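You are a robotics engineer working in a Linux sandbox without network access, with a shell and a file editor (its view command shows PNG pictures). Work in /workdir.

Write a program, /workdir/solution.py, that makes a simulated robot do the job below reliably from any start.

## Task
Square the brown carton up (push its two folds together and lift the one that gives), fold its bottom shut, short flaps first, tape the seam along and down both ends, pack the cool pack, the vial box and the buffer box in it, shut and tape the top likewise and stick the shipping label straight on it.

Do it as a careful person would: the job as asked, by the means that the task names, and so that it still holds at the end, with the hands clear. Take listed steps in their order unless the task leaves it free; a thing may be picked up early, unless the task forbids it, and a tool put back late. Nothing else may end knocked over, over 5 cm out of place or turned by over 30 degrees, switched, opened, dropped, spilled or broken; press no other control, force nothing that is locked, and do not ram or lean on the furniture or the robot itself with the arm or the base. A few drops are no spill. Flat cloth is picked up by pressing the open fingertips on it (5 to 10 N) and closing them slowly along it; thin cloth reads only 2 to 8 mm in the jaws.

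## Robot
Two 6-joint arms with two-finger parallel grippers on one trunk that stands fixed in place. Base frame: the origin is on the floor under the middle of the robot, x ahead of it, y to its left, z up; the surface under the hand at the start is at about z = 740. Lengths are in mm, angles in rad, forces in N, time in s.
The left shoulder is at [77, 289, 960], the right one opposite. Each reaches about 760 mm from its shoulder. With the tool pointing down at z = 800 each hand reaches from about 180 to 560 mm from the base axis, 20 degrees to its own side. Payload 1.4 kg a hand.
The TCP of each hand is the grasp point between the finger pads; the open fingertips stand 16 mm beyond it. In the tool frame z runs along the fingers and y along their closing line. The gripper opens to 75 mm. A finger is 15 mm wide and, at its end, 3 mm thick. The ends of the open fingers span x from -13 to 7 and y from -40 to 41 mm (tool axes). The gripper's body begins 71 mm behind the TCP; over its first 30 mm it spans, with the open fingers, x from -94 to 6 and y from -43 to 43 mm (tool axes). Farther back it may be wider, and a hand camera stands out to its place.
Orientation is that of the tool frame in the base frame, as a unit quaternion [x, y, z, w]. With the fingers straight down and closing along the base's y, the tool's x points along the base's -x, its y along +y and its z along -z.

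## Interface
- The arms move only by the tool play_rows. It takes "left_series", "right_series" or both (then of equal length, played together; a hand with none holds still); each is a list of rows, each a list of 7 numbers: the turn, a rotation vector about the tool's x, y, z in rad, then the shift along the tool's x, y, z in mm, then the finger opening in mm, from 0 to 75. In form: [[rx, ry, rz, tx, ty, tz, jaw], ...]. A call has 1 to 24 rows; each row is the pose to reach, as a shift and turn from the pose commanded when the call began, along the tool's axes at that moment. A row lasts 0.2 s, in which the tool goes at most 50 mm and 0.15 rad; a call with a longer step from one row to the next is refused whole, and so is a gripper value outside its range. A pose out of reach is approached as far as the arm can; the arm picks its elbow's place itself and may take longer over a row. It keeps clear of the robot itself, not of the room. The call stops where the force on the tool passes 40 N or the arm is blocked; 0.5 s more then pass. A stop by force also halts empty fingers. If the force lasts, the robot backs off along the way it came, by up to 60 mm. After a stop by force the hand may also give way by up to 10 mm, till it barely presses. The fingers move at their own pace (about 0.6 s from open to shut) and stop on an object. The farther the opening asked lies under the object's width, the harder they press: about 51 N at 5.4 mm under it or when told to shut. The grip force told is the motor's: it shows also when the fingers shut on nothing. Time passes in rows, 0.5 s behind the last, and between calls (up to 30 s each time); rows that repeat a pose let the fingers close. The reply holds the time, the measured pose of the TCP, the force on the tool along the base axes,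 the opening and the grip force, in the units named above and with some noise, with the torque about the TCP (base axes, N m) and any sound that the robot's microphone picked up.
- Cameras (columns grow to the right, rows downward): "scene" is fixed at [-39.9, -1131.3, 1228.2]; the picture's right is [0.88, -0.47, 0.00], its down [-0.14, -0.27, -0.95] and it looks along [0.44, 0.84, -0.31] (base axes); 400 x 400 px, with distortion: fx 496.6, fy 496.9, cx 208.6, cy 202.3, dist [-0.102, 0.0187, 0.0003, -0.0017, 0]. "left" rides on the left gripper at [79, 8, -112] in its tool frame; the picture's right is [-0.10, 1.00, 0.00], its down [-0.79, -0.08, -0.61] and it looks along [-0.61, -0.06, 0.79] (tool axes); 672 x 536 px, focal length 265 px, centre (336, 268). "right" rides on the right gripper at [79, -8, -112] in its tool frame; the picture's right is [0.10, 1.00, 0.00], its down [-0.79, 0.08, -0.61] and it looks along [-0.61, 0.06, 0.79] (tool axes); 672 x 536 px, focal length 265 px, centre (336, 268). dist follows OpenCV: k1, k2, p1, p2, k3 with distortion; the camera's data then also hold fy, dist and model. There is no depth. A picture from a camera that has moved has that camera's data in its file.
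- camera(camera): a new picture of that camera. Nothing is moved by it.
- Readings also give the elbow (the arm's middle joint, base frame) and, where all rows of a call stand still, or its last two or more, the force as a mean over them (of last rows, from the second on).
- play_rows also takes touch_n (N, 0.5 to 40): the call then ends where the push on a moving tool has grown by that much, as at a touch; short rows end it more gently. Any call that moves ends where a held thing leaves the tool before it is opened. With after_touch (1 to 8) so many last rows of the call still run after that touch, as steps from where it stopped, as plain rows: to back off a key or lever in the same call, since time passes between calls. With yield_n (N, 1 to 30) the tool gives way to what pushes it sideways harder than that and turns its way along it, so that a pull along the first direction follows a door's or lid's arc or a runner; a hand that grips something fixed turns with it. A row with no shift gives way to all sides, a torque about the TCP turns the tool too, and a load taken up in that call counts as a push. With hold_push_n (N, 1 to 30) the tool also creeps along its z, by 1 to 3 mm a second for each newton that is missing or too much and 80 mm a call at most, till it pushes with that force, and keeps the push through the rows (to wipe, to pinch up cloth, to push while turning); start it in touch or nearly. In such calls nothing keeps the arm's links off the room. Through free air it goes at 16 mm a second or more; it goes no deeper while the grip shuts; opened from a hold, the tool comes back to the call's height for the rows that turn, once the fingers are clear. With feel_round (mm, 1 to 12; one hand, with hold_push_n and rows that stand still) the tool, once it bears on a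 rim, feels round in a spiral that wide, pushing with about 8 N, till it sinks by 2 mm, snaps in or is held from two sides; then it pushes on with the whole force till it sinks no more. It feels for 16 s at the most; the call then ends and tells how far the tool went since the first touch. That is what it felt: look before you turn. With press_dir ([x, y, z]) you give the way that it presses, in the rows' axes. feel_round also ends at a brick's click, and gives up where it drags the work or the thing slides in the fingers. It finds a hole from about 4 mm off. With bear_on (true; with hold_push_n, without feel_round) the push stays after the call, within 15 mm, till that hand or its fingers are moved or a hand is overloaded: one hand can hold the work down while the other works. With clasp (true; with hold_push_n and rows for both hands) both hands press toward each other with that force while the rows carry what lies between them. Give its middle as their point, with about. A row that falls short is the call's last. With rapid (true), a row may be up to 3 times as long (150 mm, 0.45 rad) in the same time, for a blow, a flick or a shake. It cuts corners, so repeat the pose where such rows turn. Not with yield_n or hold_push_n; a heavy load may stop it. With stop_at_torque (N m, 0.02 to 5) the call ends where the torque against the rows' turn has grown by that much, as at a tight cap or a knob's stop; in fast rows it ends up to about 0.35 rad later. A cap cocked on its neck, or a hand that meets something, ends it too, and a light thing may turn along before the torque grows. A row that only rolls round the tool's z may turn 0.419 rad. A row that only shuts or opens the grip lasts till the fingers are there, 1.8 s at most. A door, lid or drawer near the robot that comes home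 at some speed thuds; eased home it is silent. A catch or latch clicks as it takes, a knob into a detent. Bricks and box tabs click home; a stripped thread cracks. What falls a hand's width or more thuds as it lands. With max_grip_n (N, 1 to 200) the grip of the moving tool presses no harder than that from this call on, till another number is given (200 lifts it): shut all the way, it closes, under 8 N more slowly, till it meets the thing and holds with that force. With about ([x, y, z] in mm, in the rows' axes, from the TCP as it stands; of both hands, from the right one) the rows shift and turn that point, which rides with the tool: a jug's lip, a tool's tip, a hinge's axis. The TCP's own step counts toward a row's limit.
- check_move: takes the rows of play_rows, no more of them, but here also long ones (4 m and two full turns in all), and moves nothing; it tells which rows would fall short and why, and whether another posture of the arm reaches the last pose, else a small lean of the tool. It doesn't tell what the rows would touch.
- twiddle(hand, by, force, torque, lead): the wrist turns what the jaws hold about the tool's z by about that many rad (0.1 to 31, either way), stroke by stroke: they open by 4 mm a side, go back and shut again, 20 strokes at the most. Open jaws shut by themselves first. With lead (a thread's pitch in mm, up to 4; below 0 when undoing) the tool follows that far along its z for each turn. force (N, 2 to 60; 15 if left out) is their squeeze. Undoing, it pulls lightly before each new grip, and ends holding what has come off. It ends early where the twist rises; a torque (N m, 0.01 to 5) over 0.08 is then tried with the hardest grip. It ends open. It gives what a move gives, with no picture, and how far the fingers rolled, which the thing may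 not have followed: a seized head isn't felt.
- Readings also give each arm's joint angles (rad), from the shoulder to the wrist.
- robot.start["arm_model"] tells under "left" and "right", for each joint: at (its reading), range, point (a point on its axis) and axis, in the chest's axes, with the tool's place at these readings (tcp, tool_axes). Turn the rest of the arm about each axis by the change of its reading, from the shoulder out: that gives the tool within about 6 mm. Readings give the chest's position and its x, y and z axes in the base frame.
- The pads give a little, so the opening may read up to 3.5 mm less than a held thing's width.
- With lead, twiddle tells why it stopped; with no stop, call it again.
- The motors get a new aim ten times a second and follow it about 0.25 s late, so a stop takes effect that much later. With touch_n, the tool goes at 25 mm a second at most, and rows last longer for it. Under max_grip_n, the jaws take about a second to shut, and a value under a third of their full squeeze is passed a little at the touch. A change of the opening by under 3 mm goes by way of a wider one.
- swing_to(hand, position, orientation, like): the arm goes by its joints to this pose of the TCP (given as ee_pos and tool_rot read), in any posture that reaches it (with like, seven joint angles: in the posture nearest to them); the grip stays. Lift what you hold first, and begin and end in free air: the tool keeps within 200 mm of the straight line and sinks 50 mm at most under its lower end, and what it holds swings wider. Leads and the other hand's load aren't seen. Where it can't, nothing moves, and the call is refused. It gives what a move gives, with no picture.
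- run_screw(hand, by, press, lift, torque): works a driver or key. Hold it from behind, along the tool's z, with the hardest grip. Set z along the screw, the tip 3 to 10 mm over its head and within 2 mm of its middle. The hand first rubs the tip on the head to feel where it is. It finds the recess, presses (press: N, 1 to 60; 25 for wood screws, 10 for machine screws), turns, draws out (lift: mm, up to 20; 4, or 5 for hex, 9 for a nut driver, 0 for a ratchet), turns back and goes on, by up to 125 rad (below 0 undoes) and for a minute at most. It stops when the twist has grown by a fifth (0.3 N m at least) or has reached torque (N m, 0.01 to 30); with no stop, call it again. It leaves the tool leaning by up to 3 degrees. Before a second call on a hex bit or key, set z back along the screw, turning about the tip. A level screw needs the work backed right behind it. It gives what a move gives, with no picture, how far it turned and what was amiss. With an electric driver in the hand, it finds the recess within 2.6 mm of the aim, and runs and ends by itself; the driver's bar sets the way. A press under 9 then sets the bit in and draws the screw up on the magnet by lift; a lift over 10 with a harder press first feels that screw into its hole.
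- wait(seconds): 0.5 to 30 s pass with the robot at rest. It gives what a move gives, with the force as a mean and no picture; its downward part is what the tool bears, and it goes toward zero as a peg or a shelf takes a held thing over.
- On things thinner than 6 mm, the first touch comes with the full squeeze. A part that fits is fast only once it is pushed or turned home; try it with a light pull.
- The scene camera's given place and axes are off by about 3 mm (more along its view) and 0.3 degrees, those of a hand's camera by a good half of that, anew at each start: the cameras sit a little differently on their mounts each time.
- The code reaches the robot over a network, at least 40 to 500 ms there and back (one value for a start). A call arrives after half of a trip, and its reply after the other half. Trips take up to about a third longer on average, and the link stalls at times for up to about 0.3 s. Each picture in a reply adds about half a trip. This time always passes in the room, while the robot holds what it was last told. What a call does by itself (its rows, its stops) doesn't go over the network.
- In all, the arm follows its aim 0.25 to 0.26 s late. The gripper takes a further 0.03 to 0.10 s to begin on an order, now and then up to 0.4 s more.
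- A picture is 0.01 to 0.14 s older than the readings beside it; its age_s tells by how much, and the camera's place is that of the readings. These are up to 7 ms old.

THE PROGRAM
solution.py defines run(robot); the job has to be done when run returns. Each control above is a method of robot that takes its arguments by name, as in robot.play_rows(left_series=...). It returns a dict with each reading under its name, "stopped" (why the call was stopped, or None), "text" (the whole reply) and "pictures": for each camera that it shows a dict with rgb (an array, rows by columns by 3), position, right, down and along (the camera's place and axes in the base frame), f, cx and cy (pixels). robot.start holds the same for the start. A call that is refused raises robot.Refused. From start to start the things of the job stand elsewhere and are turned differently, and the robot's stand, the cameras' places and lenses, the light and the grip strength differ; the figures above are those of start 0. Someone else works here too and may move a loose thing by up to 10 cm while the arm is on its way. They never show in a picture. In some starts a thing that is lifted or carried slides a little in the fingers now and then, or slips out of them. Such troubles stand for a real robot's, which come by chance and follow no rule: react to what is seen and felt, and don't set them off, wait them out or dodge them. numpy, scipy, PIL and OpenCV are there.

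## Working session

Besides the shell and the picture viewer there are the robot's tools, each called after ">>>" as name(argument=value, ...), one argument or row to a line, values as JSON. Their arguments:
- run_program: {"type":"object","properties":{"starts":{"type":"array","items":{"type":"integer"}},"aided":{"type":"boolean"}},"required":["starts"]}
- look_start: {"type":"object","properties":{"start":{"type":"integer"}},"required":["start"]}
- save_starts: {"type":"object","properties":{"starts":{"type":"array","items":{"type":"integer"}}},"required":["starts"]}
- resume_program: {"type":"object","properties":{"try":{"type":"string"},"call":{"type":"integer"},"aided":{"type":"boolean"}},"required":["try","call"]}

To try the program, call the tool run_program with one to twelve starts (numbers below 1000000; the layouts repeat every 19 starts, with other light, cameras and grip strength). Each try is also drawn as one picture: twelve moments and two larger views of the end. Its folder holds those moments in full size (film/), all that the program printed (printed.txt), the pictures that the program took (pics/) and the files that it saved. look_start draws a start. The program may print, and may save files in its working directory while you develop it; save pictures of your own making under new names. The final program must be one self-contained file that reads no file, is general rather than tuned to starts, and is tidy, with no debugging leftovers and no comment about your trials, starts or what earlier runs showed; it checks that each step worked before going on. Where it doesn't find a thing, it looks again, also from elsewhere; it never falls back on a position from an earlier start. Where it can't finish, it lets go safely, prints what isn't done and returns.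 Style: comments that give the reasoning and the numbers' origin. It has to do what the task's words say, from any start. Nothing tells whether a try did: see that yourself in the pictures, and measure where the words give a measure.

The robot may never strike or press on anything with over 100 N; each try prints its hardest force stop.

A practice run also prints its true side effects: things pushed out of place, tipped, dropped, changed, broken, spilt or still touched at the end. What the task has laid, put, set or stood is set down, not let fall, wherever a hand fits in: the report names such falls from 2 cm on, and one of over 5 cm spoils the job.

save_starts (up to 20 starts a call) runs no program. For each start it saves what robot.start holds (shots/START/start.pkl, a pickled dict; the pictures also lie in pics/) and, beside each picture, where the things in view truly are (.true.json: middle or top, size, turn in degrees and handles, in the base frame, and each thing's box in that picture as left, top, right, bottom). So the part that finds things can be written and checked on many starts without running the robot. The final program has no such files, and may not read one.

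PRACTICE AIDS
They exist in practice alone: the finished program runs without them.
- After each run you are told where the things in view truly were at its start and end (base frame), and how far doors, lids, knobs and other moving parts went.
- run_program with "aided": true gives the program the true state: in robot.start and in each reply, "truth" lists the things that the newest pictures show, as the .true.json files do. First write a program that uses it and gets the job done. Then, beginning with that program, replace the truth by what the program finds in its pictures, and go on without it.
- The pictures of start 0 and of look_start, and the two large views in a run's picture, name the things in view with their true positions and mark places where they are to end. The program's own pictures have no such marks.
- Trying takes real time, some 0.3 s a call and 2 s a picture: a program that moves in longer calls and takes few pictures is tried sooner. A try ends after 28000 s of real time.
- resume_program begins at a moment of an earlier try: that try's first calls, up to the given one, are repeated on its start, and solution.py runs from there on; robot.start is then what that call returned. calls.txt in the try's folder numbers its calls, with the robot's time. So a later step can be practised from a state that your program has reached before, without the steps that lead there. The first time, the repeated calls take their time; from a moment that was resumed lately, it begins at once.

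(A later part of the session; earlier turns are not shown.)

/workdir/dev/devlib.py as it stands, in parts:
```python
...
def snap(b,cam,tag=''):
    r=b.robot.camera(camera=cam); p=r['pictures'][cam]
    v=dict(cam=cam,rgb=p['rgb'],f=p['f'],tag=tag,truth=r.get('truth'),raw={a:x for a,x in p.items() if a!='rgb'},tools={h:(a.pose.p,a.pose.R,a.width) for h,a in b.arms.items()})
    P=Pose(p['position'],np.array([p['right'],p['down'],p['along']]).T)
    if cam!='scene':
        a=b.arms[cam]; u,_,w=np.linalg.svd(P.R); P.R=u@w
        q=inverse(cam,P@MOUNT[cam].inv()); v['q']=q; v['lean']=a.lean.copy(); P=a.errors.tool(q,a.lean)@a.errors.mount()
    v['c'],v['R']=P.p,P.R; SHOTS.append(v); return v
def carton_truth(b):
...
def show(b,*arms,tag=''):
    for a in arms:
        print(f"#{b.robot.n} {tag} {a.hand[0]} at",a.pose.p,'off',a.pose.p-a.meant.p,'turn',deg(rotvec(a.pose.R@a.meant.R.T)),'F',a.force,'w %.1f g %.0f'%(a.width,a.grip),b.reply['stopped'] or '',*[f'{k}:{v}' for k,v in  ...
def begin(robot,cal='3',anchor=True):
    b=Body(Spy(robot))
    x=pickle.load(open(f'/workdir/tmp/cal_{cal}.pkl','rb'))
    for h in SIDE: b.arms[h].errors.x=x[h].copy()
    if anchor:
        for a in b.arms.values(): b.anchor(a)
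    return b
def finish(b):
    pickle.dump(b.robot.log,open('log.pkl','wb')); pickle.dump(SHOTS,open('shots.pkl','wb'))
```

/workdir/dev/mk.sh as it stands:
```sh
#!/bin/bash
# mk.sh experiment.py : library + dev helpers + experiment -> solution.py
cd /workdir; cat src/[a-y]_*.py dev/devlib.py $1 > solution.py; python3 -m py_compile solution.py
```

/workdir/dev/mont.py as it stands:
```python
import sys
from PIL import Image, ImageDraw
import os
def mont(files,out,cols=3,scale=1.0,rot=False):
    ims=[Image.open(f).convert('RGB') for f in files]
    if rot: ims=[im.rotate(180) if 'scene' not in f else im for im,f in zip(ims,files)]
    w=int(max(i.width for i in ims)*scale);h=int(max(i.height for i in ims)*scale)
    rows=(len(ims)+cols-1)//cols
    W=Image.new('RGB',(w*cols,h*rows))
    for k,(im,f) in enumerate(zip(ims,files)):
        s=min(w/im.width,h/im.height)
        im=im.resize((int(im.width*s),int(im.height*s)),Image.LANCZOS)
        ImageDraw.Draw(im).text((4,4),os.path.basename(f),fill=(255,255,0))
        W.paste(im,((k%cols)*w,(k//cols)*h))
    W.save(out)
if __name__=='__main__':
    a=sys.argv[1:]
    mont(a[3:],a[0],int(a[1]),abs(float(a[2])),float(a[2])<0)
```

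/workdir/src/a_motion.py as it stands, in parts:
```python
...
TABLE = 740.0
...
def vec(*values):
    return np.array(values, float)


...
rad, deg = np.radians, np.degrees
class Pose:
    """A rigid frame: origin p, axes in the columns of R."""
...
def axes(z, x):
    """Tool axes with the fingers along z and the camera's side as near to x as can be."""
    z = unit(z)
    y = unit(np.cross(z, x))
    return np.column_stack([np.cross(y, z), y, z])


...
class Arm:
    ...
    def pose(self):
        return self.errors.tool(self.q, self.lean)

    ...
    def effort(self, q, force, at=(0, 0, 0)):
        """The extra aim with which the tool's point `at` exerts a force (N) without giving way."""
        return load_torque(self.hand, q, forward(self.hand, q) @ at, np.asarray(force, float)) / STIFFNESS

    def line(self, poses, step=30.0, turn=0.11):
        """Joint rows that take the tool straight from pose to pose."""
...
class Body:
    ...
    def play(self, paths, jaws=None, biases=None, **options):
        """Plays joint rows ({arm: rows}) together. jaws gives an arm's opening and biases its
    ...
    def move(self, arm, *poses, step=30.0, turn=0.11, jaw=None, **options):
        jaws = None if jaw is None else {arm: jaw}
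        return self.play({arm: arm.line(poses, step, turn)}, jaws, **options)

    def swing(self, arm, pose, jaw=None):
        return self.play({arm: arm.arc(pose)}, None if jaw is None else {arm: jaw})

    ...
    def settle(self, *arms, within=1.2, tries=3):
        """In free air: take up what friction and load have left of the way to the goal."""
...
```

View /workdir/runs/007_start7/film.png

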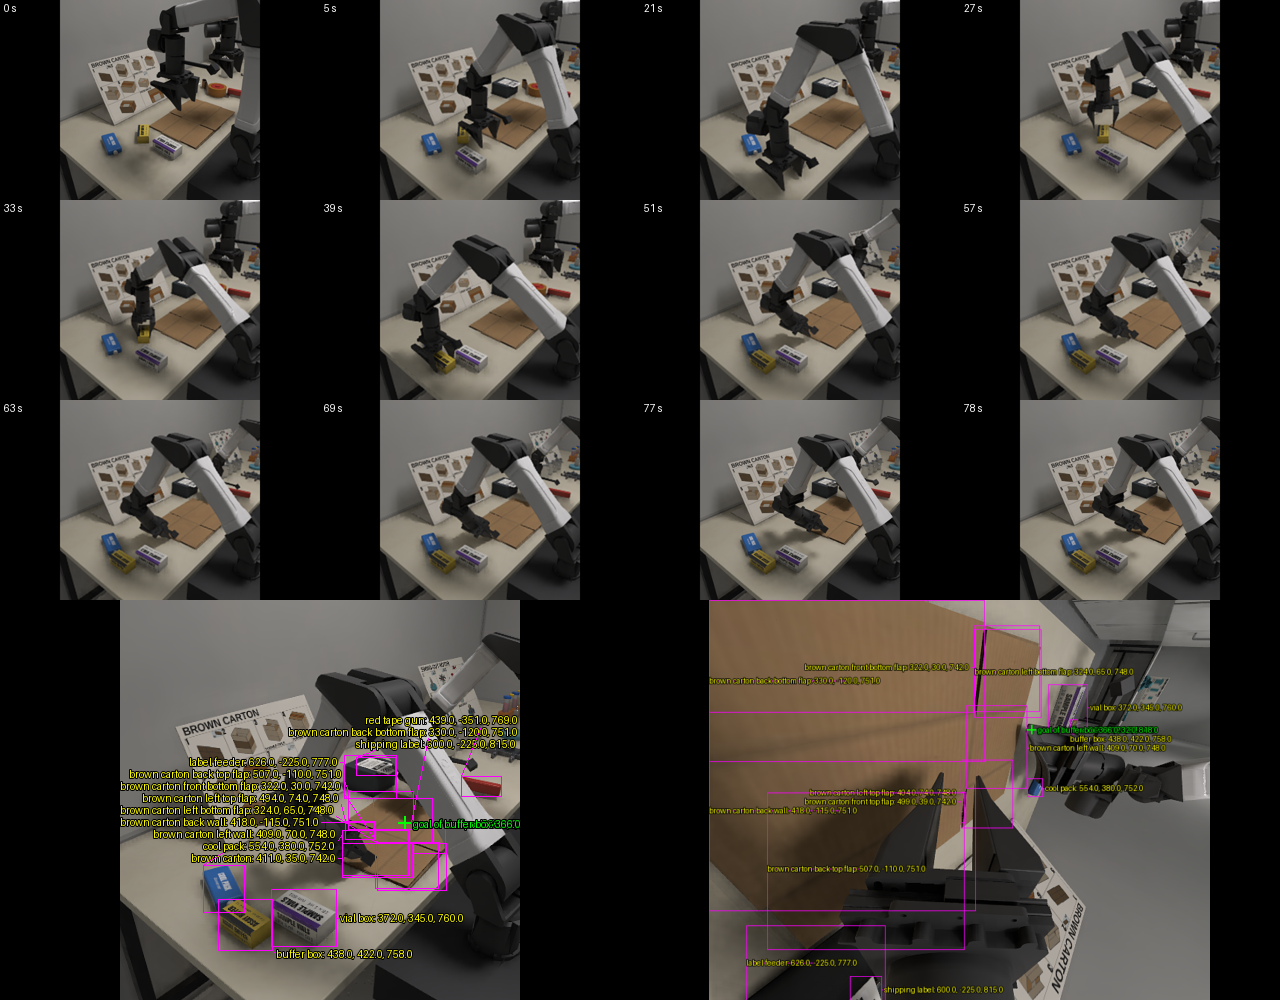

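```bash
cd /workdir && sed -n 24,36p runs/007_start7/calls.txt | cut -c1-160; cat > dev/e3.py <<'EOF'
def run(robot):
    b=begin(robot,'7');L,R=b.left,b.right
    try:
        a=rad(30)
        RL=axes((0,-np.sin(a),-np.cos(a)),-X)
        lt=lambda y,z:Pose(vec(415,y,TABLE+z)-RL@(-3,0,16),RL)
        def rt(y,z,a,jaw):
            RR=axes((0,np.sin(rad(a)),-np.cos(rad(a))),-X); up=np.sign(RR[2,1])
            return Pose(vec(415,y,TABLE+z)-RR@(-3,-up*jaw/2,16),RR)
        b.move(L,lt(194,10),step=15); b.settle(L); b.move(L,lt(192,-1),step=4)
        dn=L.effort(L.goal,(0,0,-12),(-3,0,16)); b0=L.bias.copy()
        b.play({L:[L.goal]*4},biases={L:[b0,b0+dn]}); show(b,L)
        b.swing(R,rt(-200,100,45,36),jaw=36)
        b.move(R,rt(-200,15,45,36),step=15); b.settle(R); b.move(R,rt(-200,1,45,36),step=4); show(b,R)
        b.move(R,rt(-170,1,45,36),step=4); show(b,R,L); snap(b,'right'); snap(b,'left');print(carton_truth(b))
        b.move(R,rt(-160,20,50,36),rt(-140,50,65,36),rt(-110,80,75,36),step=6); show(b,R,L); print(carton_truth(b)); snap(b,'right');snap(b,'scene')
        b.move(R,rt(-85,80,75,36),step=6); show(b,R,L); print(carton_truth(b))
        for f in (3,6,10,14,18,22,26,30):
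            b.play({L:[L.goal]*4,R:[R.goal]*4},biases={L:[L.bias,b0+L.effort(L.goal,(0,-f*.9,-12+f*.25),(-3,0,16))],R:[R.bias,R.effort(R.goal,(0,f,-f*.25),(-3,0,-40))]})
            show(b,R,L,tag=str(f)); print(carton_truth(b))
            if b.robot.truth['brown carton left wall']['now']>8: break
        snap(b,'scene');snap(b,'right'); snap(b,'left')
    except Failed as e: print(e)
    finish(b)
EOF
dev/mk.sh dev/e3.py
```

```text
24 45.6 s play_rows
25 47.6 s play_rows
26 48.8 s play_rows
27 50.0 s play_rows
28 51.2 s play_rows
29 53.0 s play_rows
30 55.0 s play_rows
31 56.1 s play_rows
32 57.3 s play_rows
33 58.5 s play_rows
34 60.1 s play_rows
35 62.1 s play_rows
36 62.4 s camera
```

>>> resume_program(
  try="007_start7",
  call=26,
  aided=true,
)

```text
start 7: the program ran to its end; ended at 90 s after 32 calls; force stops 0; side effects: sample carton is still touched; sample carton right is still touched; sample carton back is still touched; sample carton left is still touched; picture: runs/008_start7/film.png
truly, at the start (base frame, mm): brown carton middle [415.0, 75.0, 742.0], turned -90.0 degrees; cool pack middle [554.0, 380.0, 752.0], turned 157.0 degrees; brown carton inside top [370.0, 75.0, 818.0], turned -90.0 degrees; vial box middle [370.0, 260.0, 760.0], turned -2.0 degrees; buffer box middle [502.0, 255.0, 758.0], turned -47.0 degrees; shipping label middle [600.0, -225.0, 815.0], turned -90.0 degrees; brown carton back bottom flap middle [326.0, -75.0, 751.0], turned to 0.0 degrees (shut 90.0, open 0.0); brown carton left bottom flap middle [330.0, 110.0, 748.0], turned to 0.0 degrees (shut 90.0, open 0.0); brown carton back wall middle [415.0, -75.0, 751.0], turned to 178.0 degrees (shut 90.0, open 0.0); brown carton front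 bottom flap middle [326.0, 75.0, 742.0], turned to 0.0 degrees (shut 90.0, open 0.0); brown carton left wall middle [415.0, 110.0, 748.0], turned to 2.0 degrees (shut 90.0, open 0.0); brown carton back top flap middle [504.0, -75.0, 751.0], turned to 0.0 degrees (shut 90.0, open 0.0); brown carton left top flap middle [500.0, 110.0, 748.0], turned to 0.0 degrees (shut 90.0, open 0.0); brown carton front top flap middle [504.0, 75.0, 742.0], turned to 0.0 degrees (shut 90.0, open 0.0); red tape gun middle [439.0, -351.0, 769.0], turned 10.0 degrees; label feeder middle [626.0, -225.0, 777.0], turned -90.0 degrees
truly, at the end (base frame, mm): brown carton middle [415.0, 85.0, 763.0], turned -90.0 degrees; cool pack middle [554.0, 380.0, 752.0], turned 157.0 degrees; brown carton inside top [370.0, 101.0, 839.0], turned -90.0 degrees; vial box middle [372.0, 345.0, 760.0], turned 3.0 degrees; buffer box middle [438.0, 423.0, 758.0], turned 0.0 degrees; shipping label middle [600.0, -225.0, 815.0], turned -90.0 degrees; brown carton right wall middle [414.0, -93.0, 811.0], turned to 8.5 degrees (shut 90.0, open 0.0); brown carton back wall middle [415.0, -55.0, 818.0], turned to 171.5 degrees (shut 90.0, open 0.0); brown carton right bottom flap middle [329.0, -93.0, 811.0], turned to -0.0 degrees (shut 90.0, open 0.0); brown carton left wall middle [415.0, 124.0, 771.0], turned to 8.5 degrees (shut 90.0, open 0.0); brown carton back bottom flap middle [326.0, -55.0, 818.0], turned to 0.0 degrees (shut 90.0, open 0.0); brown carton back top flap middle [503.0, -55.0, 818.0], turned to 0.0 degrees (shut 90.0, open 0.0); brown carton left bottom flap middle [330.0, 124.0, 771.0], turned to 0.0 degrees (shut 90.0, open 0.0); brown carton left top flap middle [500.0, 123.0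, 771.0], turned to 0.0 degrees (shut 90.0, open 0.0); brown carton front bottom flap middle [326.0, 86.0, 763.0], turned to -0.0 degrees (shut 90.0, open 0.0); brown carton front top flap middle [504.0, 85.0, 763.0], turned to -0.0 degrees (shut 90.0, open 0.0)
truly, parts that move: brown carton back bottom flap turns from 90 (shut) to 0 (open) degrees: 0 at the start, 0 to 0 on the way, 0 at the end; brown carton left bottom flap turns from 90 (shut) to 0 (open) degrees: 0 at the start, 0 to 0 on the way, 0 at the end; brown carton back wall turns from 90 (shut) to 0 (open) degrees: 178 at the start, 171.5 to 178 on the way, 171.5 at the end; brown carton front bottom flap turns from 90 (shut) to 0 (open) degrees: 0 at the start, 0 to 0 on the way, -0 at the end; brown carton left wall turns from 90 (shut) to 0 (open) degrees: 2 at the start, 2 to 8.5 on the way, 8.5 at the end; brown carton back top flap turns from 90 (shut) to 0 (open) degrees: 0 at the start, 0 to 0 on the way, 0 at the end; brown carton left top flap turns from 90 (shut) to 0 (open) degrees: 0 at the start, 0 to 0 on the way, 0 at the end; brown carton front top flap turns from 90 (shut) to 0 (open) degrees: 0 at the start, 0 to 0 on the way, -0 at the end
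408.2 -96.8 837.6] off [-3.7 -1.  -3.9] turn [-0.5  0.7 -0.3] F [ 0.6 -5.5 -0.8] w 35.8 g 0 
#23 6 l at [407.3 200.8 753. ] off [-4.2  0.7  0.1] turn [-0.3  0.9  0.3] F [ 1.5  6.2 12.3] w 0.2 g 40 
l 2 | b 178 | r 2 | bottom l0 r0 f0 b0 | top l0 r0 f0 b0 | carton [415.0, 86.0, 770.0] y-90 t15 | carton inside [371.0, 106.0, 844.0] y-90 tNone
#24 10 r at [407.4 -96.  837.6] off [-4.5 -0.2 -3.9] turn [-0.7  0.7 -0. ] F [-2.4 -6.2 -0.1] w 35.8 g 0 
#24 10 l at [407.1 199.8 753.2] off [-4.4 -0.2  0.3] turn [-0.5  0.9  0.2] F [-3.4  9.2 12.5] w 0.2 g 40 
l 2 | b 178 | r 2 | bottom l0 r0 f0 b0 | top l0 r0 f0 b0 | carton [415.0, 87.0, 770.0] y-90 t15 | carton inside [371.0, 106.0, 844.0] y-90 tNone
#25 14 r at [407.2 -95.4 836.7] off [-4.7  0.4 -4.8] turn [-0.9  0.8 -0.1] F [-0.8 -9.1  1.5] w 35.8 g 0 
#25 14 l at [407.4 199.  753.8] off [-4.2 -1.   0.9] turn [-0.6  0.9  0.2] F [ 2.9 11.7 11.5] w 0.2 g 40 
l 2 | b 178 | r 2 | bottom l0 r0 f0 b0 | top l0 r0 f0 b0 | carton [415.0, 87.0, 770.0] y-90 t15 | carton inside [371.0, 106.0, 844.0] y-90 tNone
#26 18 r at [408.2 -94.7 836.6] off [-3.7  1.1 -4.9] turn [-1.1  0.7 -0.1] F [  1.8 -15.1   2.2] w 35.8 g 0 
#26 18 l at [407.6 198.1 754.6] off [-4.  -1.9  1.6] turn [-0.7  0.7  0. ] F [-0.4 16.6 10.7] w 0.2 g 40 
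l 3 | b 176 | r 3 | bottom l0 r0 f0 b0 | top l0 r0 f0 b0 | carton [415.0, 86.0, 769.0] y-90 t14 | carton inside [371.0, 105.0, 843.0] y-90 tNone
#27 22 r at [406.3 -94.2 834.4] off [-5.6  1.6 -7.1] turn [-1.6  0.8 -0.1] F [ -0.7 -15.7   2.5] w 35.8 g 0 
#27 22 l at [407.8 197.1 754.7] off [-3.8 -2.9  1.7] turn [-0.9  0.6 -0.1] F [ 0.6 19.   9.5] w 0.2 g 39 
l 4 | b 175 | r 4 | bottom l0 r0 f0 b0 | top l0 r0 f0 b0 | carton [415.0, 86.0, 767.0] y-90 t14 | carton inside [370.0, 104.0, 842.0] y-90 tNone
#28 26 r at [405.8 -93.2 833.1] off [-6.1  2.6 -8.4] turn [-2.1  0.8  0. ] F [  0.4 -18.5   4. ] w 35.8 g 1 
#28 26 l at [407.1 196.1 755. ] off [-4.4 -3.9  2. ] turn [-1.   0.7 -0.3] F [-1.3 21.3  9.2] w 0.2 g 39 
l 5 | b 174 | r 5 | bottom l0 r0 f0 b0 | top l0 r0 f0 b0 | carton [415.0, 86.0, 766.0] y-90 t13 | carton inside [370.0, 103.0, 841.0] y-90 tNone
#29 30 r at [405.6 -93.  829.7] off [ -6.3   2.8 -11.8] turn [-3.2  0.8 -0.2] F [ -1.  -21.6   4.3] w 36.0 g 1 
#29 30 l at [407.2 194.7 755.1] off [-4.4 -5.3  2.2] turn [-1.1  0.6 -0.4] F [-3.4 26.5  7.8] w 0.2 g 39 
l 8 | b 171 | r 8 | bottom l0 r0 f0 b0 | top l0 r0 f0 b0 | carton [415.0, 85.0, 764.0] y-90 t11 | carton inside [370.0, 101.0, 839.0] y-90 tNone
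```

```bash
cd /workdir && head -22 runs/008_start7/printed.txt; ls runs/008_start7/pics; python3 dev/mont.py tmp/m.png 3 -0.8 runs/008_start7/pics/*_{right,left,scene}.png
```

```text
#8  l at [407.2 203.1 752. ] off [-4.3  3.1 -0.9] turn [0.6 0.9 0.2] F [-1.1  0.9 14.1] w 0.2 g 39 
#14  r at [ 416.4 -199.   768.1] off [ 4.7 -0.4  3.1] turn [ 0.  -1.1 -0.2] F [-2.   0.6  2.9] w 36.0 g 0 
#15  r at [ 413.  -172.3  766.3] off [ 1.3 -3.7  1.3] turn [-0.1 -0.1 -0.4] F [ 1.4 -2.5  0. ] w 35.8 g 1 
#15  l at [407.2 203.2 752.1] off [-4.4  3.2 -0.9] turn [0.3 1.  0.3] F [-0.5  1.  13.3] w 0.2 g 40 
l 2 | b 178 | r 2 | bottom l0 r0 f0 b0 | top l0 r0 f0 b0 | carton [415.0, 83.0, 742.0] y-90 t0 | carton inside [371.0, 83.0, 819.0] y-90 tNone
#18  r at [ 411.2 -123.3  837.7] off [-0.7 -2.5 -3.7] turn [-0.8  0.1 -0.3] F [ 2.7 -2.8 -3.1] w 35.8 g 0 
#18  l at [407.2 202.9 752.2] off [-4.4  2.9 -0.7] turn [0.2 1.  0.3] F [-0.3  1.8 13. ] w 0.2 g 40 
l 2 | b 178 | r 2 | bottom l0 r0 f0 b0 | top l0 r0 f0 b0 | carton [416.0, 86.0, 767.0] y-90 t13 | carton inside [371.0, 103.0, 842.0] y-90 tNone
#21  r at [410.9 -98.  838.6] off [-1.  -2.2 -2.9] turn [-0.5  0.2 -0.5] F [ 3.4 -2.5 -3.2] w 35.8 g 0 
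#21  l at [407.2 202.9 752.2] off [-4.4  2.9 -0.7] turn [0.2 1.  0.3] F [-0.3  1.4 14.1] w 0.2 g 40 
l 2 | b 178 | r 2 | bottom l0 r0 f0 b0 | top l0 r0 f0 b0 | carton [416.0, 87.0, 770.0] y-90 t15 | carton inside [371.0, 106.0, 844.0] y-90 tNone
#22 3 r at [408.3 -97.5 837.4] off [-3.6 -1.7 -4.1] turn [-0.5  0.5 -0.4] F [-0.3 -2.1 -0.8] w 35.8 g 0 
#22 3 l at [407.6 202.1 752.6] off [-4.   2.1 -0.3] turn [-0.1  0.9  0.4] F [ 0.6  4.  13.1] w 0.2 g 40 
l 2 | b 178 | r 2 | bottom l0 r0 f0 b0 | top l0 r0 f0 b0 | carton [415.0, 86.0, 769.0] y-90 t15 | carton inside [371.0, 106.0, 844.0] y-90 tNone
#23 6 r at [408.2 -96.8 837.6] off [-3.7 -1.  -3.9] turn [-0.5  0.7 -0.3] F [ 0.6 -5.5 -0.8] w 35.8 g 0 
#23 6 l at [407.3 200.8 753. ] off [-4.2  0.7  0.1] turn [-0.3  0.9  0.3] F [ 1.5  6.2 12.3] w 0.2 g 40 
l 2 | b 178 | r 2 | bottom l0 r0 f0 b0 | top l0 r0 f0 b0 | carton [415.0, 86.0, 770.0] y-90 t15 | carton inside [371.0, 106.0, 844.0] y-90 tNone
#24 10 r at [407.4 -96.  837.6] off [-4.5 -0.2 -3.9] turn [-0.7  0.7 -0. ] F [-2.4 -6.2 -0.1] w 35.8 g 0 
#24 10 l at [407.1 199.8 753.2] off [-4.4 -0.2  0.3] turn [-0.5  0.9  0.2] F [-3.4  9.2 12.5] w 0.2 g 40 
l 2 | b 178 | r 2 | bottom l0 r0 f0 b0 | top l0 r0 f0 b0 | carton [415.0, 87.0, 770.0] y-90 t15 | carton inside [371.0, 106.0, 844.0] y-90 tNone
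#25 14 r at [407.2 -95.4 836.7] off [-4.7  0.4 -4.8] turn [-0.9  0.8 -0.1] F [-0.8 -9.1  1.5] w 35.8 g 0 
#25 14 l at [407.4 199.  753.8] off [-4.2 -1.   0.9] turn [-0.6  0.9  0.2] F [ 2.9 11.7 11.5] w 0.2 g 40 
055_right.json
055_right.png
056_left.json
056_left.png
058_right.json
058_right.png
060_scene.json
060_scene.png
072_scene.json
072_scene.png
073_right.json
073_right.png
074_left.json
074_left.png
```

View /workdir/tmp/m.png

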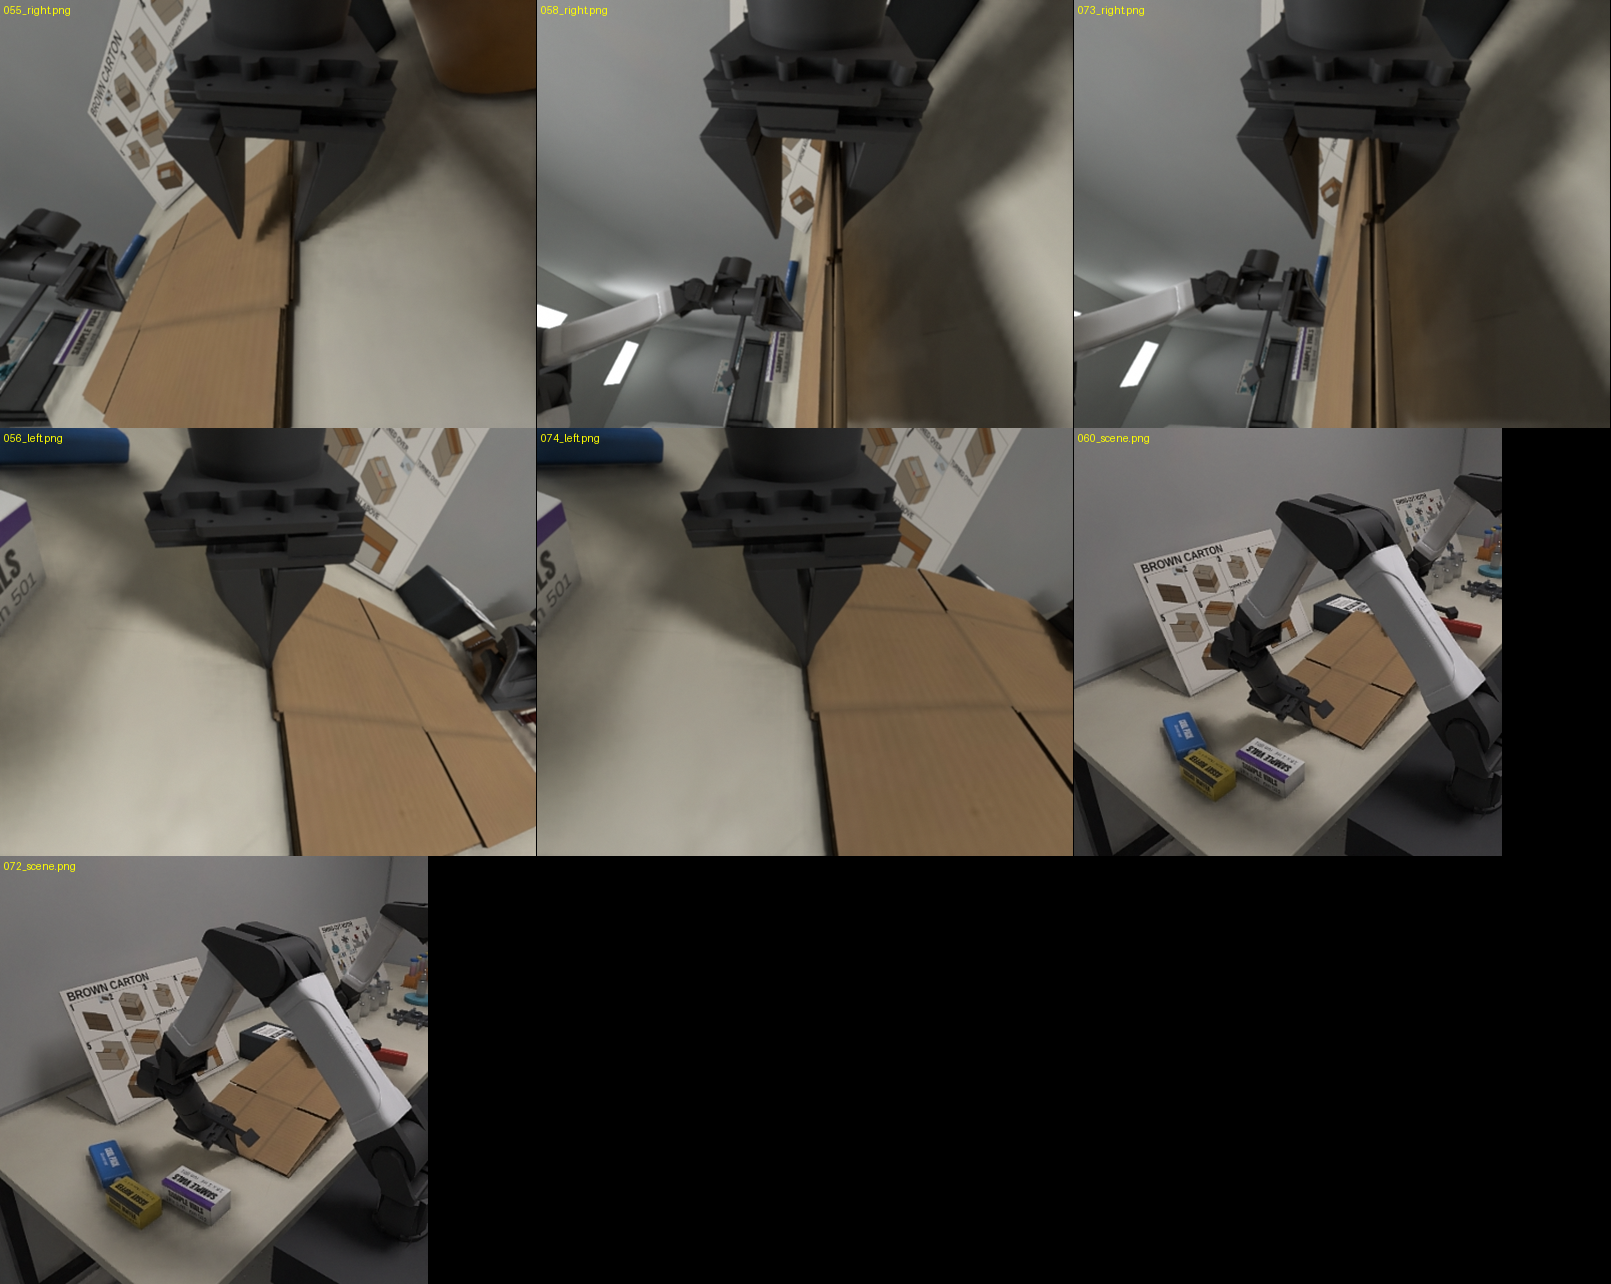

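```bash
cd /workdir && cat > dev/e4.py <<'EOF'
def run(robot):
    b=begin(robot,'7');L,R=b.left,b.right
    try:
        a=rad(30)
        RL=axes((0,-np.sin(a),-np.cos(a)),-X)
        lt=lambda y,z:Pose(vec(419,y,TABLE+z)-RL@(-3,0,16),RL)
        def rt(y,z,a,back=0):
            RR=axes((0,np.sin(rad(a)),-np.cos(rad(a))),-X); up=np.sign(RR[2,1])
            return Pose(vec(415,y,TABLE+z)-RR@(-3,-up*37.5,16-back),RR)
        b.move(L,lt(194,10),step=15); b.settle(L); b.move(L,lt(192,-1),step=4)
        dn=L.effort(L.goal,(0,0,-14),(-3,0,16)); b0=L.bias.copy()
        b.play({L:[L.goal]*4},biases={L:[b0,b0+dn]}); show(b,L)
        b.swing(R,rt(-197,100,45),jaw=75)
        b.move(R,rt(-197,15,45),step=15); b.settle(R); b.move(R,rt(-197,1,45),step=4); show(b,R)
        b.move(R,rt(-160,1,45),step=4); show(b,R,L); print(carton_truth(b))
        b.move(R,rt(-130,10,52),step=4); show(b,R,L); snap(b,'right');print(carton_truth(b))
        b.move(R,rt(-164,90,52,82),step=4); show(b,R,L); snap(b,'right');print(carton_truth(b))
        p0=R.pose.p
        for f in (4,8,11,14,17,20,23,26):
            b.play({L:[L.goal]*3,R:[R.goal]*3},biases={L:[L.bias,b0+L.effort(L.goal,(0,-f*.6,-14),(-3,0,16))],R:[R.bias,R.effort(R.goal,(0,f,-f*.25),(-3,37,-66))]})
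            show(b,R,L,tag=str(f)); print(carton_truth(b))
            if b.robot.truth['brown carton left wall']['now']>25: break
        snap(b,'right')
        # lower tip on the right wall, 52 below the fold
        y0=-24
        def arc(th):
            t=rad(th); r=100
            return rt(y0-r*np.cos(t)-3.5*np.sin(t),3.5+r*np.sin(t),50)
        rows=R.line([arc(t) for t in range(45,91,5)],step=6)
        b.play({R:rows,L:[L.goal]*len(rows)},biases={R:[R.bias,R.bias*0,R.bias*0,R.bias*0],L:[L.bias,b0+dn,b0+dn,b0+dn]}); show(b,R,L); snap(b,'right'); snap(b,'scene'); print(carton_truth(b))
        b.move(R,*[arc(t)+(0,-10,0) for t in range(85,44,-10)],step=10); show(b,R,L); snap(b,'right'); print(carton_truth(b))
    except Failed as e: print(e)
    finish(b)
EOF
dev/mk.sh dev/e4.py
```

```text
(no output)
```

>>> resume_program(
  try="007_start7",
  call=26,
  aided=true,
)

```text
start 7: the program ran to its end; ended at 89 s after 27 calls; force stops 0; side effects: sample carton right is still touched; sample carton does not stay where it was left; picture: runs/009_start7/film.png
truly, at the start (base frame, mm): brown carton middle [415.0, 75.0, 742.0], turned -90.0 degrees; cool pack middle [554.0, 380.0, 752.0], turned 157.0 degrees; brown carton inside top [370.0, 75.0, 818.0], turned -90.0 degrees; vial box middle [370.0, 260.0, 760.0], turned -2.0 degrees; buffer box middle [502.0, 255.0, 758.0], turned -47.0 degrees; shipping label middle [600.0, -225.0, 815.0], turned -90.0 degrees; brown carton back bottom flap middle [326.0, -75.0, 751.0], turned to 0.0 degrees (shut 90.0, open 0.0); brown carton left bottom flap middle [330.0, 110.0, 748.0], turned to 0.0 degrees (shut 90.0, open 0.0); brown carton back wall middle [415.0, -75.0, 751.0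], turned to 178.0 degrees (shut 90.0, open 0.0); brown carton front bottom flap middle [326.0, 75.0, 742.0], turned to 0.0 degrees (shut 90.0, open 0.0); brown carton left wall middle [415.0, 110.0, 748.0], turned to 2.0 degrees (shut 90.0, open 0.0); brown carton back top flap middle [504.0, -75.0, 751.0], turned to 0.0 degrees (shut 90.0, open 0.0); brown carton left top flap middle [500.0, 110.0, 748.0], turned to 0.0 degrees (shut 90.0, open 0.0); brown carton front top flap middle [504.0, 75.0, 742.0], turned to 0.0 degrees (shut 90.0, open 0.0); red tape gun middle [439.0, -351.0, 769.0], turned 10.0 degrees; label feeder middle [626.0, -225.0, 777.0], turned -90.0 degrees
truly, at the end (base frame, mm): brown carton middle [416.0, 87.0, 773.0], turned -90.0 degrees; cool pack middle [554.0, 380.0, 752.0], turned 157.0 degrees; brown carton inside top [371.0, 109.0, 847.0], turned -90.0 degrees; vial box middle [372.0, 345.0, 760.0], turned 3.0 degrees; buffer box middle [438.0, 423.0, 758.0], turned 0.0 degrees; shipping label middle [600.0, -225.0, 815.0], turned -90.0 degrees; brown carton right wall middle [415.0, -90.0, 829.0], turned to 2.1 degrees (shut 90.0, open 0.0); brown carton back wall middle [415.0, -54.0, 826.0], turned to 177.9 degrees (shut 90.0, open 0.0); brown carton right bottom flap middle [330.0, -89.0, 829.0], turned to -0.0 degrees (shut 90.0, open 0.0); brown carton left wall middle [416.0, 122.0, 770.0], turned to 2.1 degrees (shut 90.0, open 0.0); brown carton back bottom flap middle [326.0, -54.0, 826.0], turned to 0.0 degrees (shut 90.0, open 0.0); brown carton back top flap middle [504.0, -54.0, 826.0], turned to 0.0 degrees (shut 90.0, open 0.0); brown carton left bottom flap middle [331.0, 122.0, 770.0], turned to 0.0 degrees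 (shut 90.0, open 0.0); brown carton left top flap middle [501.0, 122.0, 770.0], turned to 0.0 degrees (shut 90.0, open 0.0); brown carton front bottom flap middle [327.0, 87.0, 773.0], turned to 0.0 degrees (shut 90.0, open 0.0); brown carton front top flap middle [504.0, 86.0, 773.0], turned to 0.0 degrees (shut 90.0, open 0.0)
truly, parts that move: brown carton back bottom flap turns from 90 (shut) to 0 (open) degrees: 0 at the start, 0 to 0 on the way, 0 at the end; brown carton left bottom flap turns from 90 (shut) to 0 (open) degrees: 0 at the start, 0 to 0 on the way, 0 at the end; brown carton back wall turns from 90 (shut) to 0 (open) degrees: 178 at the start, 177.9 to 178 on the way, 177.9 at the end; brown carton front bottom flap turns from 90 (shut) to 0 (open) degrees: 0 at the start, 0 to 0 on the way, 0 at the end; brown carton left wall turns from 90 (shut) to 0 (open) degrees: 2 at the start, 2 to 2.1 on the way, 2.1 at the end; brown carton back top flap turns from 90 (shut) to 0 (open) degrees: 0 at the start, 0 to 0 on the way, 0 at the end; brown carton left top flap turns from 90 (shut) to 0 (open) degrees: 0 at the start, 0 to 0 on the way, 0 at the end; brown carton front top flap turns from 90 (shut) to 0 (open) degrees: 0 at the start, 0 to 0 on the way, 0 at the end
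14 r at [410.4 -94.8 805.8] off [ -1.4  -5.9 -13.1] turn [-4.7 -0.3 -0.5] F [ -1.  -11.4  -0.4] w 75.4 g 0 
#17 14 l at [416.  198.8 752.7] off [ 0.5 -1.2 -0.2] turn [-0.7 -0.   0.4] F [ 4.3  8.6 15.5] w 0.2 g 40 
l 2 | b 178 | r 2 | bottom l0 r0 f0 b0 | top l0 r0 b0 | carton [416.0, 84.0, 762.0] y-90 t11 | carton inside [371.0, 99.0, 838.0] y-90 tNone
#18 17 r at [409.  -94.5 803.5] off [ -2.8  -5.5 -15.3] turn [-5.7 -0.2 -0.3] F [ -2.5 -12.9   0.4] w 75.4 g 0 
#18 17 l at [415.9 198.2 752.9] off [ 0.3 -1.9 -0. ] turn [-0.8 -0.   0.4] F [-0.1 10.1 15.8] w 0.2 g 40 
l 2 | b 178 | r 2 | bottom l0 r0 f0 b0 | top l0 r0 b0 | carton [415.0, 84.0, 762.0] y-90 t11 | carton inside [371.0, 98.0, 837.0] y-90 tNone
#19 20 r at [407.9 -94.7 801.6] off [ -3.9  -5.8 -17.3] turn [-6.4 -0.  -0.2] F [ -4.6 -14.6   2.5] w 75.4 g 1 
#19 20 l at [415.9 198.2 752.9] off [ 0.3 -1.9 -0. ] turn [-0.8 -0.   0.4] F [ 0.7 10.4 16.3] w 0.2 g 39 
l 2 | b 178 | r 2 | bottom l0 r0 f0 b0 | top l0 r0 b0 | carton [415.0, 84.0, 762.0] y-90 t11 | carton inside [371.0, 98.0, 837.0] y-90 tNone
#20 23 r at [407.1 -94.8 798.9] off [ -4.7  -5.9 -20. ] turn [-7.7 -0.  -0.2] F [ -5.  -15.3   2.9] w 75.4 g 0 
#20 23 l at [415.7 197.5 752.9] off [ 0.1 -2.5 -0. ] turn [-0.8 -0.   0.3] F [-0.9 13.6 15.7] w 0.2 g 39 
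l 2 | b 178 | r 2 | bottom l0 r0 f0 b0 | top l0 r0 b0 | carton [415.0, 84.0, 761.0] y-91 t10 | carton inside [371.0, 98.0, 837.0] y-91 tNone
#21 26 r at [407.  -94.2 797.9] off [ -4.9  -5.3 -20.9] turn [-8.1 -0.  -0.3] F [ -0.1 -17.3   4.3] w 75.4 g 0 
#21 26 l at [415.7 197.3 753. ] off [ 0.1 -2.8  0.1] turn [-0.8  0.1  0.4] F [ 2.8 14.4 14.5] w 0.2 g 39 
l 2 | b 178 | r 2 | bottom l0 r0 f0 b0 | top l0 r0 b0 | carton [415.0, 84.0, 761.0] y-91 t10 | carton inside [370.0, 98.0, 837.0] y-91 tNone
#23  r at [435.7 -67.1 877.1] off [ 23.9 -51.4  -5.3] turn [-6.2 -1.7 -5.5] F [ -3.1 -23.4   7.1] w 75.4 g 0 
#23  l at [415.8 202.9 751.5] off [ 0.2  2.9 -1.4] turn [0.  0.2 0.9] F [ 0.5  1.6 16.1] w 0.2 g 39 
l 2 | b 177 | r 2 | bottom l0 r0 f0 b0 | top l0 r0 f0 b0 | carton [422.0, 92.0, 785.0] y-87 t23 | carton inside [376.0, 120.0, 856.0] y-87 tNone
#26  r at [408.5 -95.7 849.9] off [-3.3 -0.3 -3.2] turn [-0.4  1.   0.4] F [-0.4  1.   1.4] w 75.4 g 0 
#26  l at [415.8 202.8 751.6] off [ 0.2  2.8 -1.3] turn [-0.   0.2  0.9] F [ 0.9  2.5 16.6] w 0.2 g 40 
l 2 | b 177 | r 2 | bottom l0 r0 f0 b0 | top l0 r0 f0 b0 | carton [416.0, 87.0, 773.0] y-90 t17 | carton inside [371.0, 109.0, 847.0] y-90 tNone
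```

```bash
cd /workdir && head -16 runs/009_start7/printed.txt; python3 dev/mont.py tmp/m.png 3 -0.7 runs/009_start7/pics/*_{right,scene}.png
```

```text
#5  l at [415.7 201.7 751.8] off [ 0.2  1.7 -1.1] turn [ 0.4 -0.1  0.2] F [ 2.1  1.2 16.2] w 0.2 g 40 
#8  r at [ 409.  -181.7  780. ] off [-2.6  0.1  1.2] turn [-0.1  0.2  0.1] F [-2.5  0.1  3.8] w 75.3 g 0 
#9  r at [ 414.5 -155.1  779.9] off [  2.7 -10.3   1.1] turn [-1.2  0.1 -1.5] F [ 2.7 -5.7  1.9] w 75.4 g 0 
#9  l at [416.4 202.2 751.8] off [ 0.8  2.2 -1.1] turn [ 0.3 -0.2  0.3] F [ 1.5  0.3 16. ] w 0.2 g 39 
l 2 | b 178 | r 2 | bottom l0 r0 f0 b0 | top l0 r0 b0 | carton [416.0, 82.0, 743.0] y-90 t0 | carton inside [371.0, 82.0, 819.0] y-90 tNone
#10  r at [ 411.3 -127.2  782.8] off [-0.6 -7.7 -6.5] turn [-2.  -0.  -0.8] F [ 0.8 -4.9  0.9] w 75.4 g 0 
#10  l at [415.6 202.  751.7] off [ 0.   2.  -1.2] turn [ 0.2 -0.1  0.3] F [ 1.2  1.9 13.9] w 0.2 g 40 
l 2 | b 178 | r 2 | bottom l0 r0 f0 b0 | top l0 r0 b0 | carton [415.0, 82.0, 750.0] y-90 t4 | carton inside [371.0, 88.0, 827.0] y-90 tNone
#12  r at [412.6 -96.6 812.5] off [ 0.7 -7.7 -6.4] turn [-1.2  0.  -0.7] F [-2.1 -2.8 -1.1] w 75.4 g 0 
#12  l at [415.5 201.7 751.9] off [-0.   1.7 -1.1] turn [ 0.1 -0.1  0.3] F [ 1.8  1.2 15.7] w 0.2 g 40 
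l 2 | b 178 | r 2 | bottom l0 r0 f0 b0 | top l0 r0 b0 | carton [416.0, 84.0, 763.0] y-90 t11 | carton inside [372.0, 99.0, 838.0] y-90 tNone
#14 4 r at [413.3 -96.  812.1] off [ 1.4 -7.  -6.8] turn [-2.  -0.1 -0.9] F [-0.3 -5.3 -0.3] w 75.4 g 0 
#14 4 l at [415.3 201.7 751.6] off [-0.2  1.7 -1.3] turn [-0.2  0.   0.4] F [-1.   3.  15.7] w 0.2 g 40 
l 2 | b 178 | r 2 | bottom l0 r0 f0 b0 | top l0 r0 b0 | carton [416.0, 84.0, 763.0] y-90 t11 | carton inside [372.0, 99.0, 838.0] y-90 tNone
#15 8 r at [412.8 -95.2 809.8] off [ 0.9 -6.3 -9. ] turn [-3.  -0.2 -0.9] F [ 0.4 -6.4 -2.2] w 75.4 g 0 
#15 8 l at [415.1 200.4 752. ] off [-0.5  0.4 -0.9] turn [-0.4  0.1  0.4] F [ 1.6  4.5 16.2] w 0.2 g 40 
```

View /workdir/tmp/m.png

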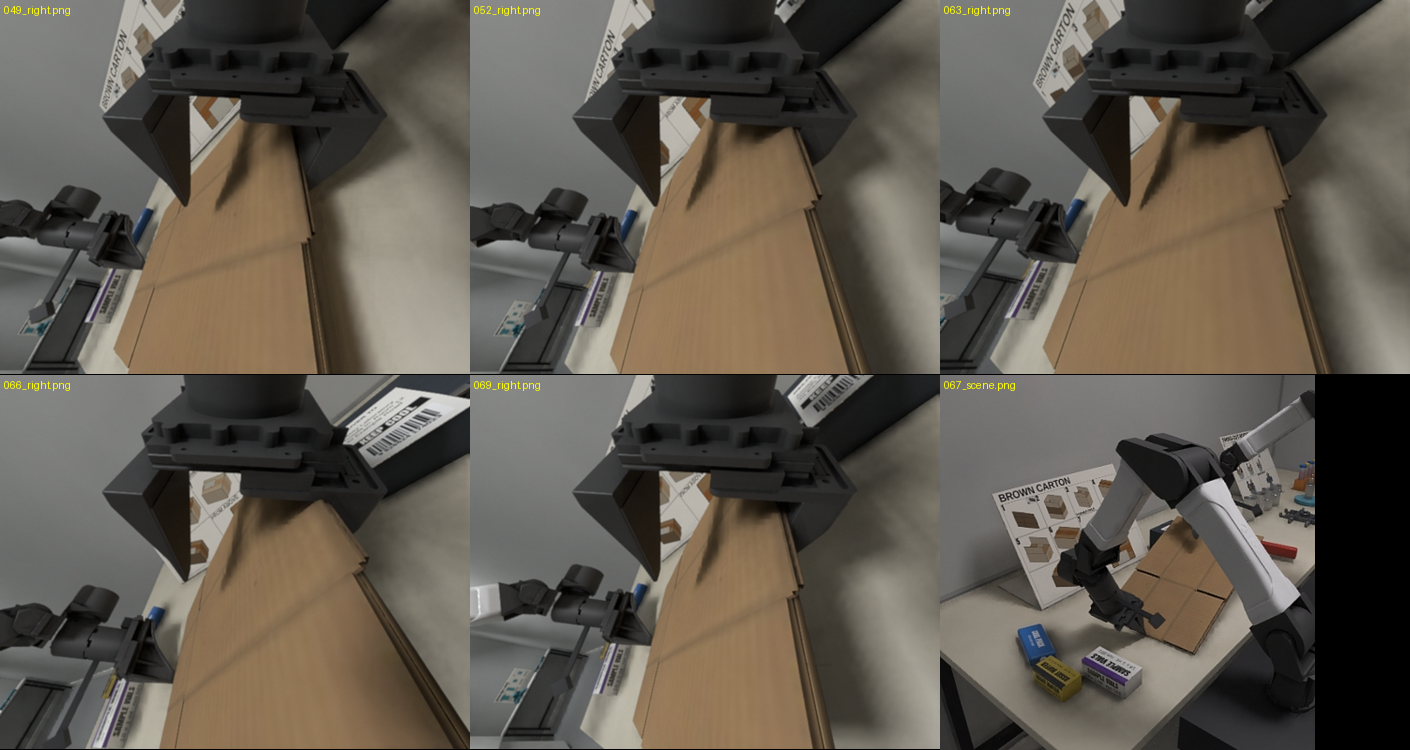

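```bash
cd /workdir && python3 -c "
from PIL import Image
import numpy as np
def crop(f,box,s=5,g=0.6):
    im=Image.open(f).convert('RGB').rotate(180).crop(box); a=np.array(im)/255.; a=(a/a.max())**g
    return Image.fromarray((a*255).astype('u1')).resize((im.width*s,im.height*s),Image.BICUBIC)
ims=[crop('runs/008_start7/pics/058_right.png',(330,160,410,360)),crop('runs/008_start7/pics/073_right.png',(330,160,410,360)),crop('runs/009_start7/pics/052_right.png',(440,150,520,350)),crop('runs/008_start7/pics/056_left.png',(300,240,380,440))]
W=Image.new('RGB',(1600,1000))
for i,m in enumerate(ims): W.paste(m,(400*i,0))
W.save('tmp/m.png')"
```

```text
(no output)
```

View /workdir/tmp/m.png

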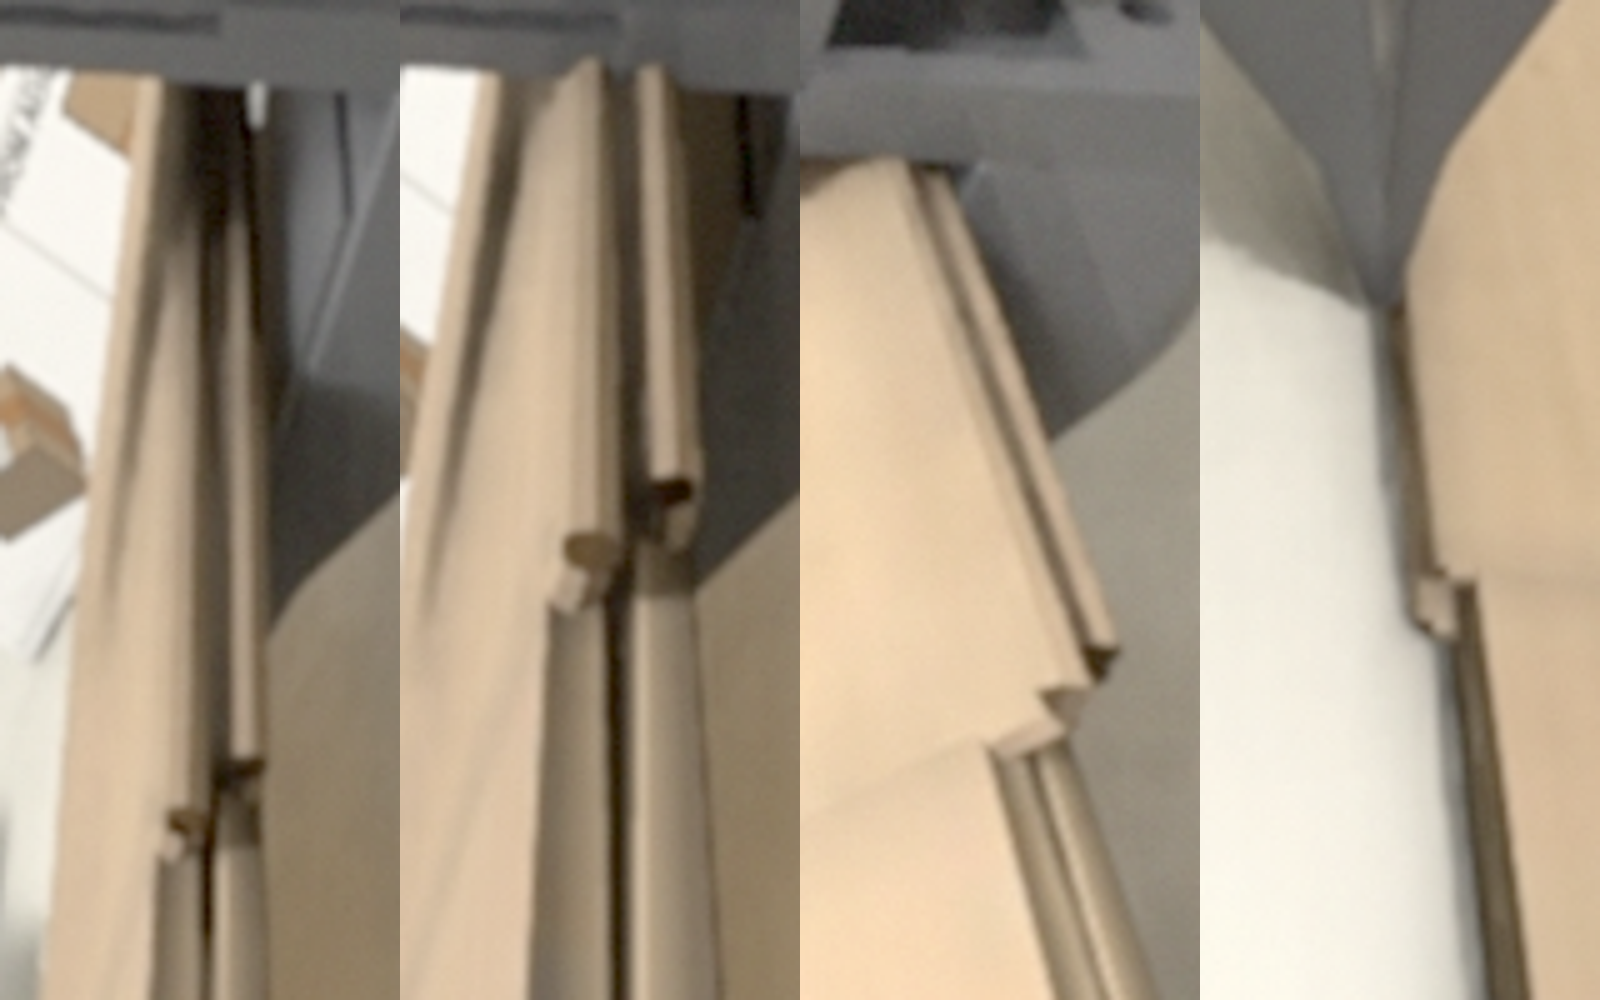

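```bash
cd /workdir && cat > dev/e5.py <<'EOF'
def run(robot):
    b=begin(robot,'7');L,R=b.left,b.right
    try:
        a=rad(42)
        RL=axes((0,-np.sin(a),-np.cos(a)),-X)
        lt=lambda y,z:Pose(vec(417,y,TABLE+z)-RL@(-3,0,16),RL)
        def rt(y,z,a=10):
            RR=axes((0,np.sin(rad(a)),-np.cos(rad(a))),-X)
            return Pose(vec(415,y,TABLE+z)-RR@(-3,0,16),RR)
        b.move(L,lt(196,12),step=15); b.settle(L); b.move(L,lt(194,0),step=4)
        dn=L.effort(L.goal,(0,0,-12),(-3,0,16)); b0=L.bias.copy()
        b.play({L:[L.goal]*4},biases={L:[b0,b0+dn]}); show(b,L)
        b.swing(R,rt(-200,100),jaw=0)
        b.move(R,rt(-200,15),step=15); b.settle(R); b.move(R,rt(-200,1),step=4); show(b,R)
        b.move(R,rt(-178,1),step=4); show(b,R,L); print(carton_truth(b)); r0=R.bias.copy()
        def push(f,pose=None):
            rows=R.line([pose],step=4) if pose else [R.goal]*3
            b.play({L:[L.goal]*len(rows),R:rows},biases={L:[L.bias,b0+L.effort(L.goal,(0,-f*.6,-12),(-3,0,16))],R:[R.bias,r0+R.effort(rows[-1],(0,f,0),(-3,0,8))]})
            show(b,R,L,tag=str(f)); print(carton_truth(b))
        push(5); push(10); push(10,rt(-178,15)); snap(b,'right'); push(10,rt(-175,35))
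        for f in (13,16,19,22):
            if b.robot.truth['brown carton left wall']['now']>8: break
            push(f)
        snap(b,'right')
        y0=-26
        if b.robot.truth['brown carton left wall']['now']>8:
          for th in (25,35,50,70,90):
            t=rad(th); push(8 if th<60 else 3,rt(y0-150*np.cos(t)-6,150*np.sin(t)-5))
          snap(b,'right'); snap(b,'scene')
          push(0,rt(y0-50,143)); push(0,rt(y0-100,120)); snap(b,'right')
    except Failed as e: print(e)
    finish(b)
EOF
dev/mk.sh dev/e5.py
```

```text
(no output)
```

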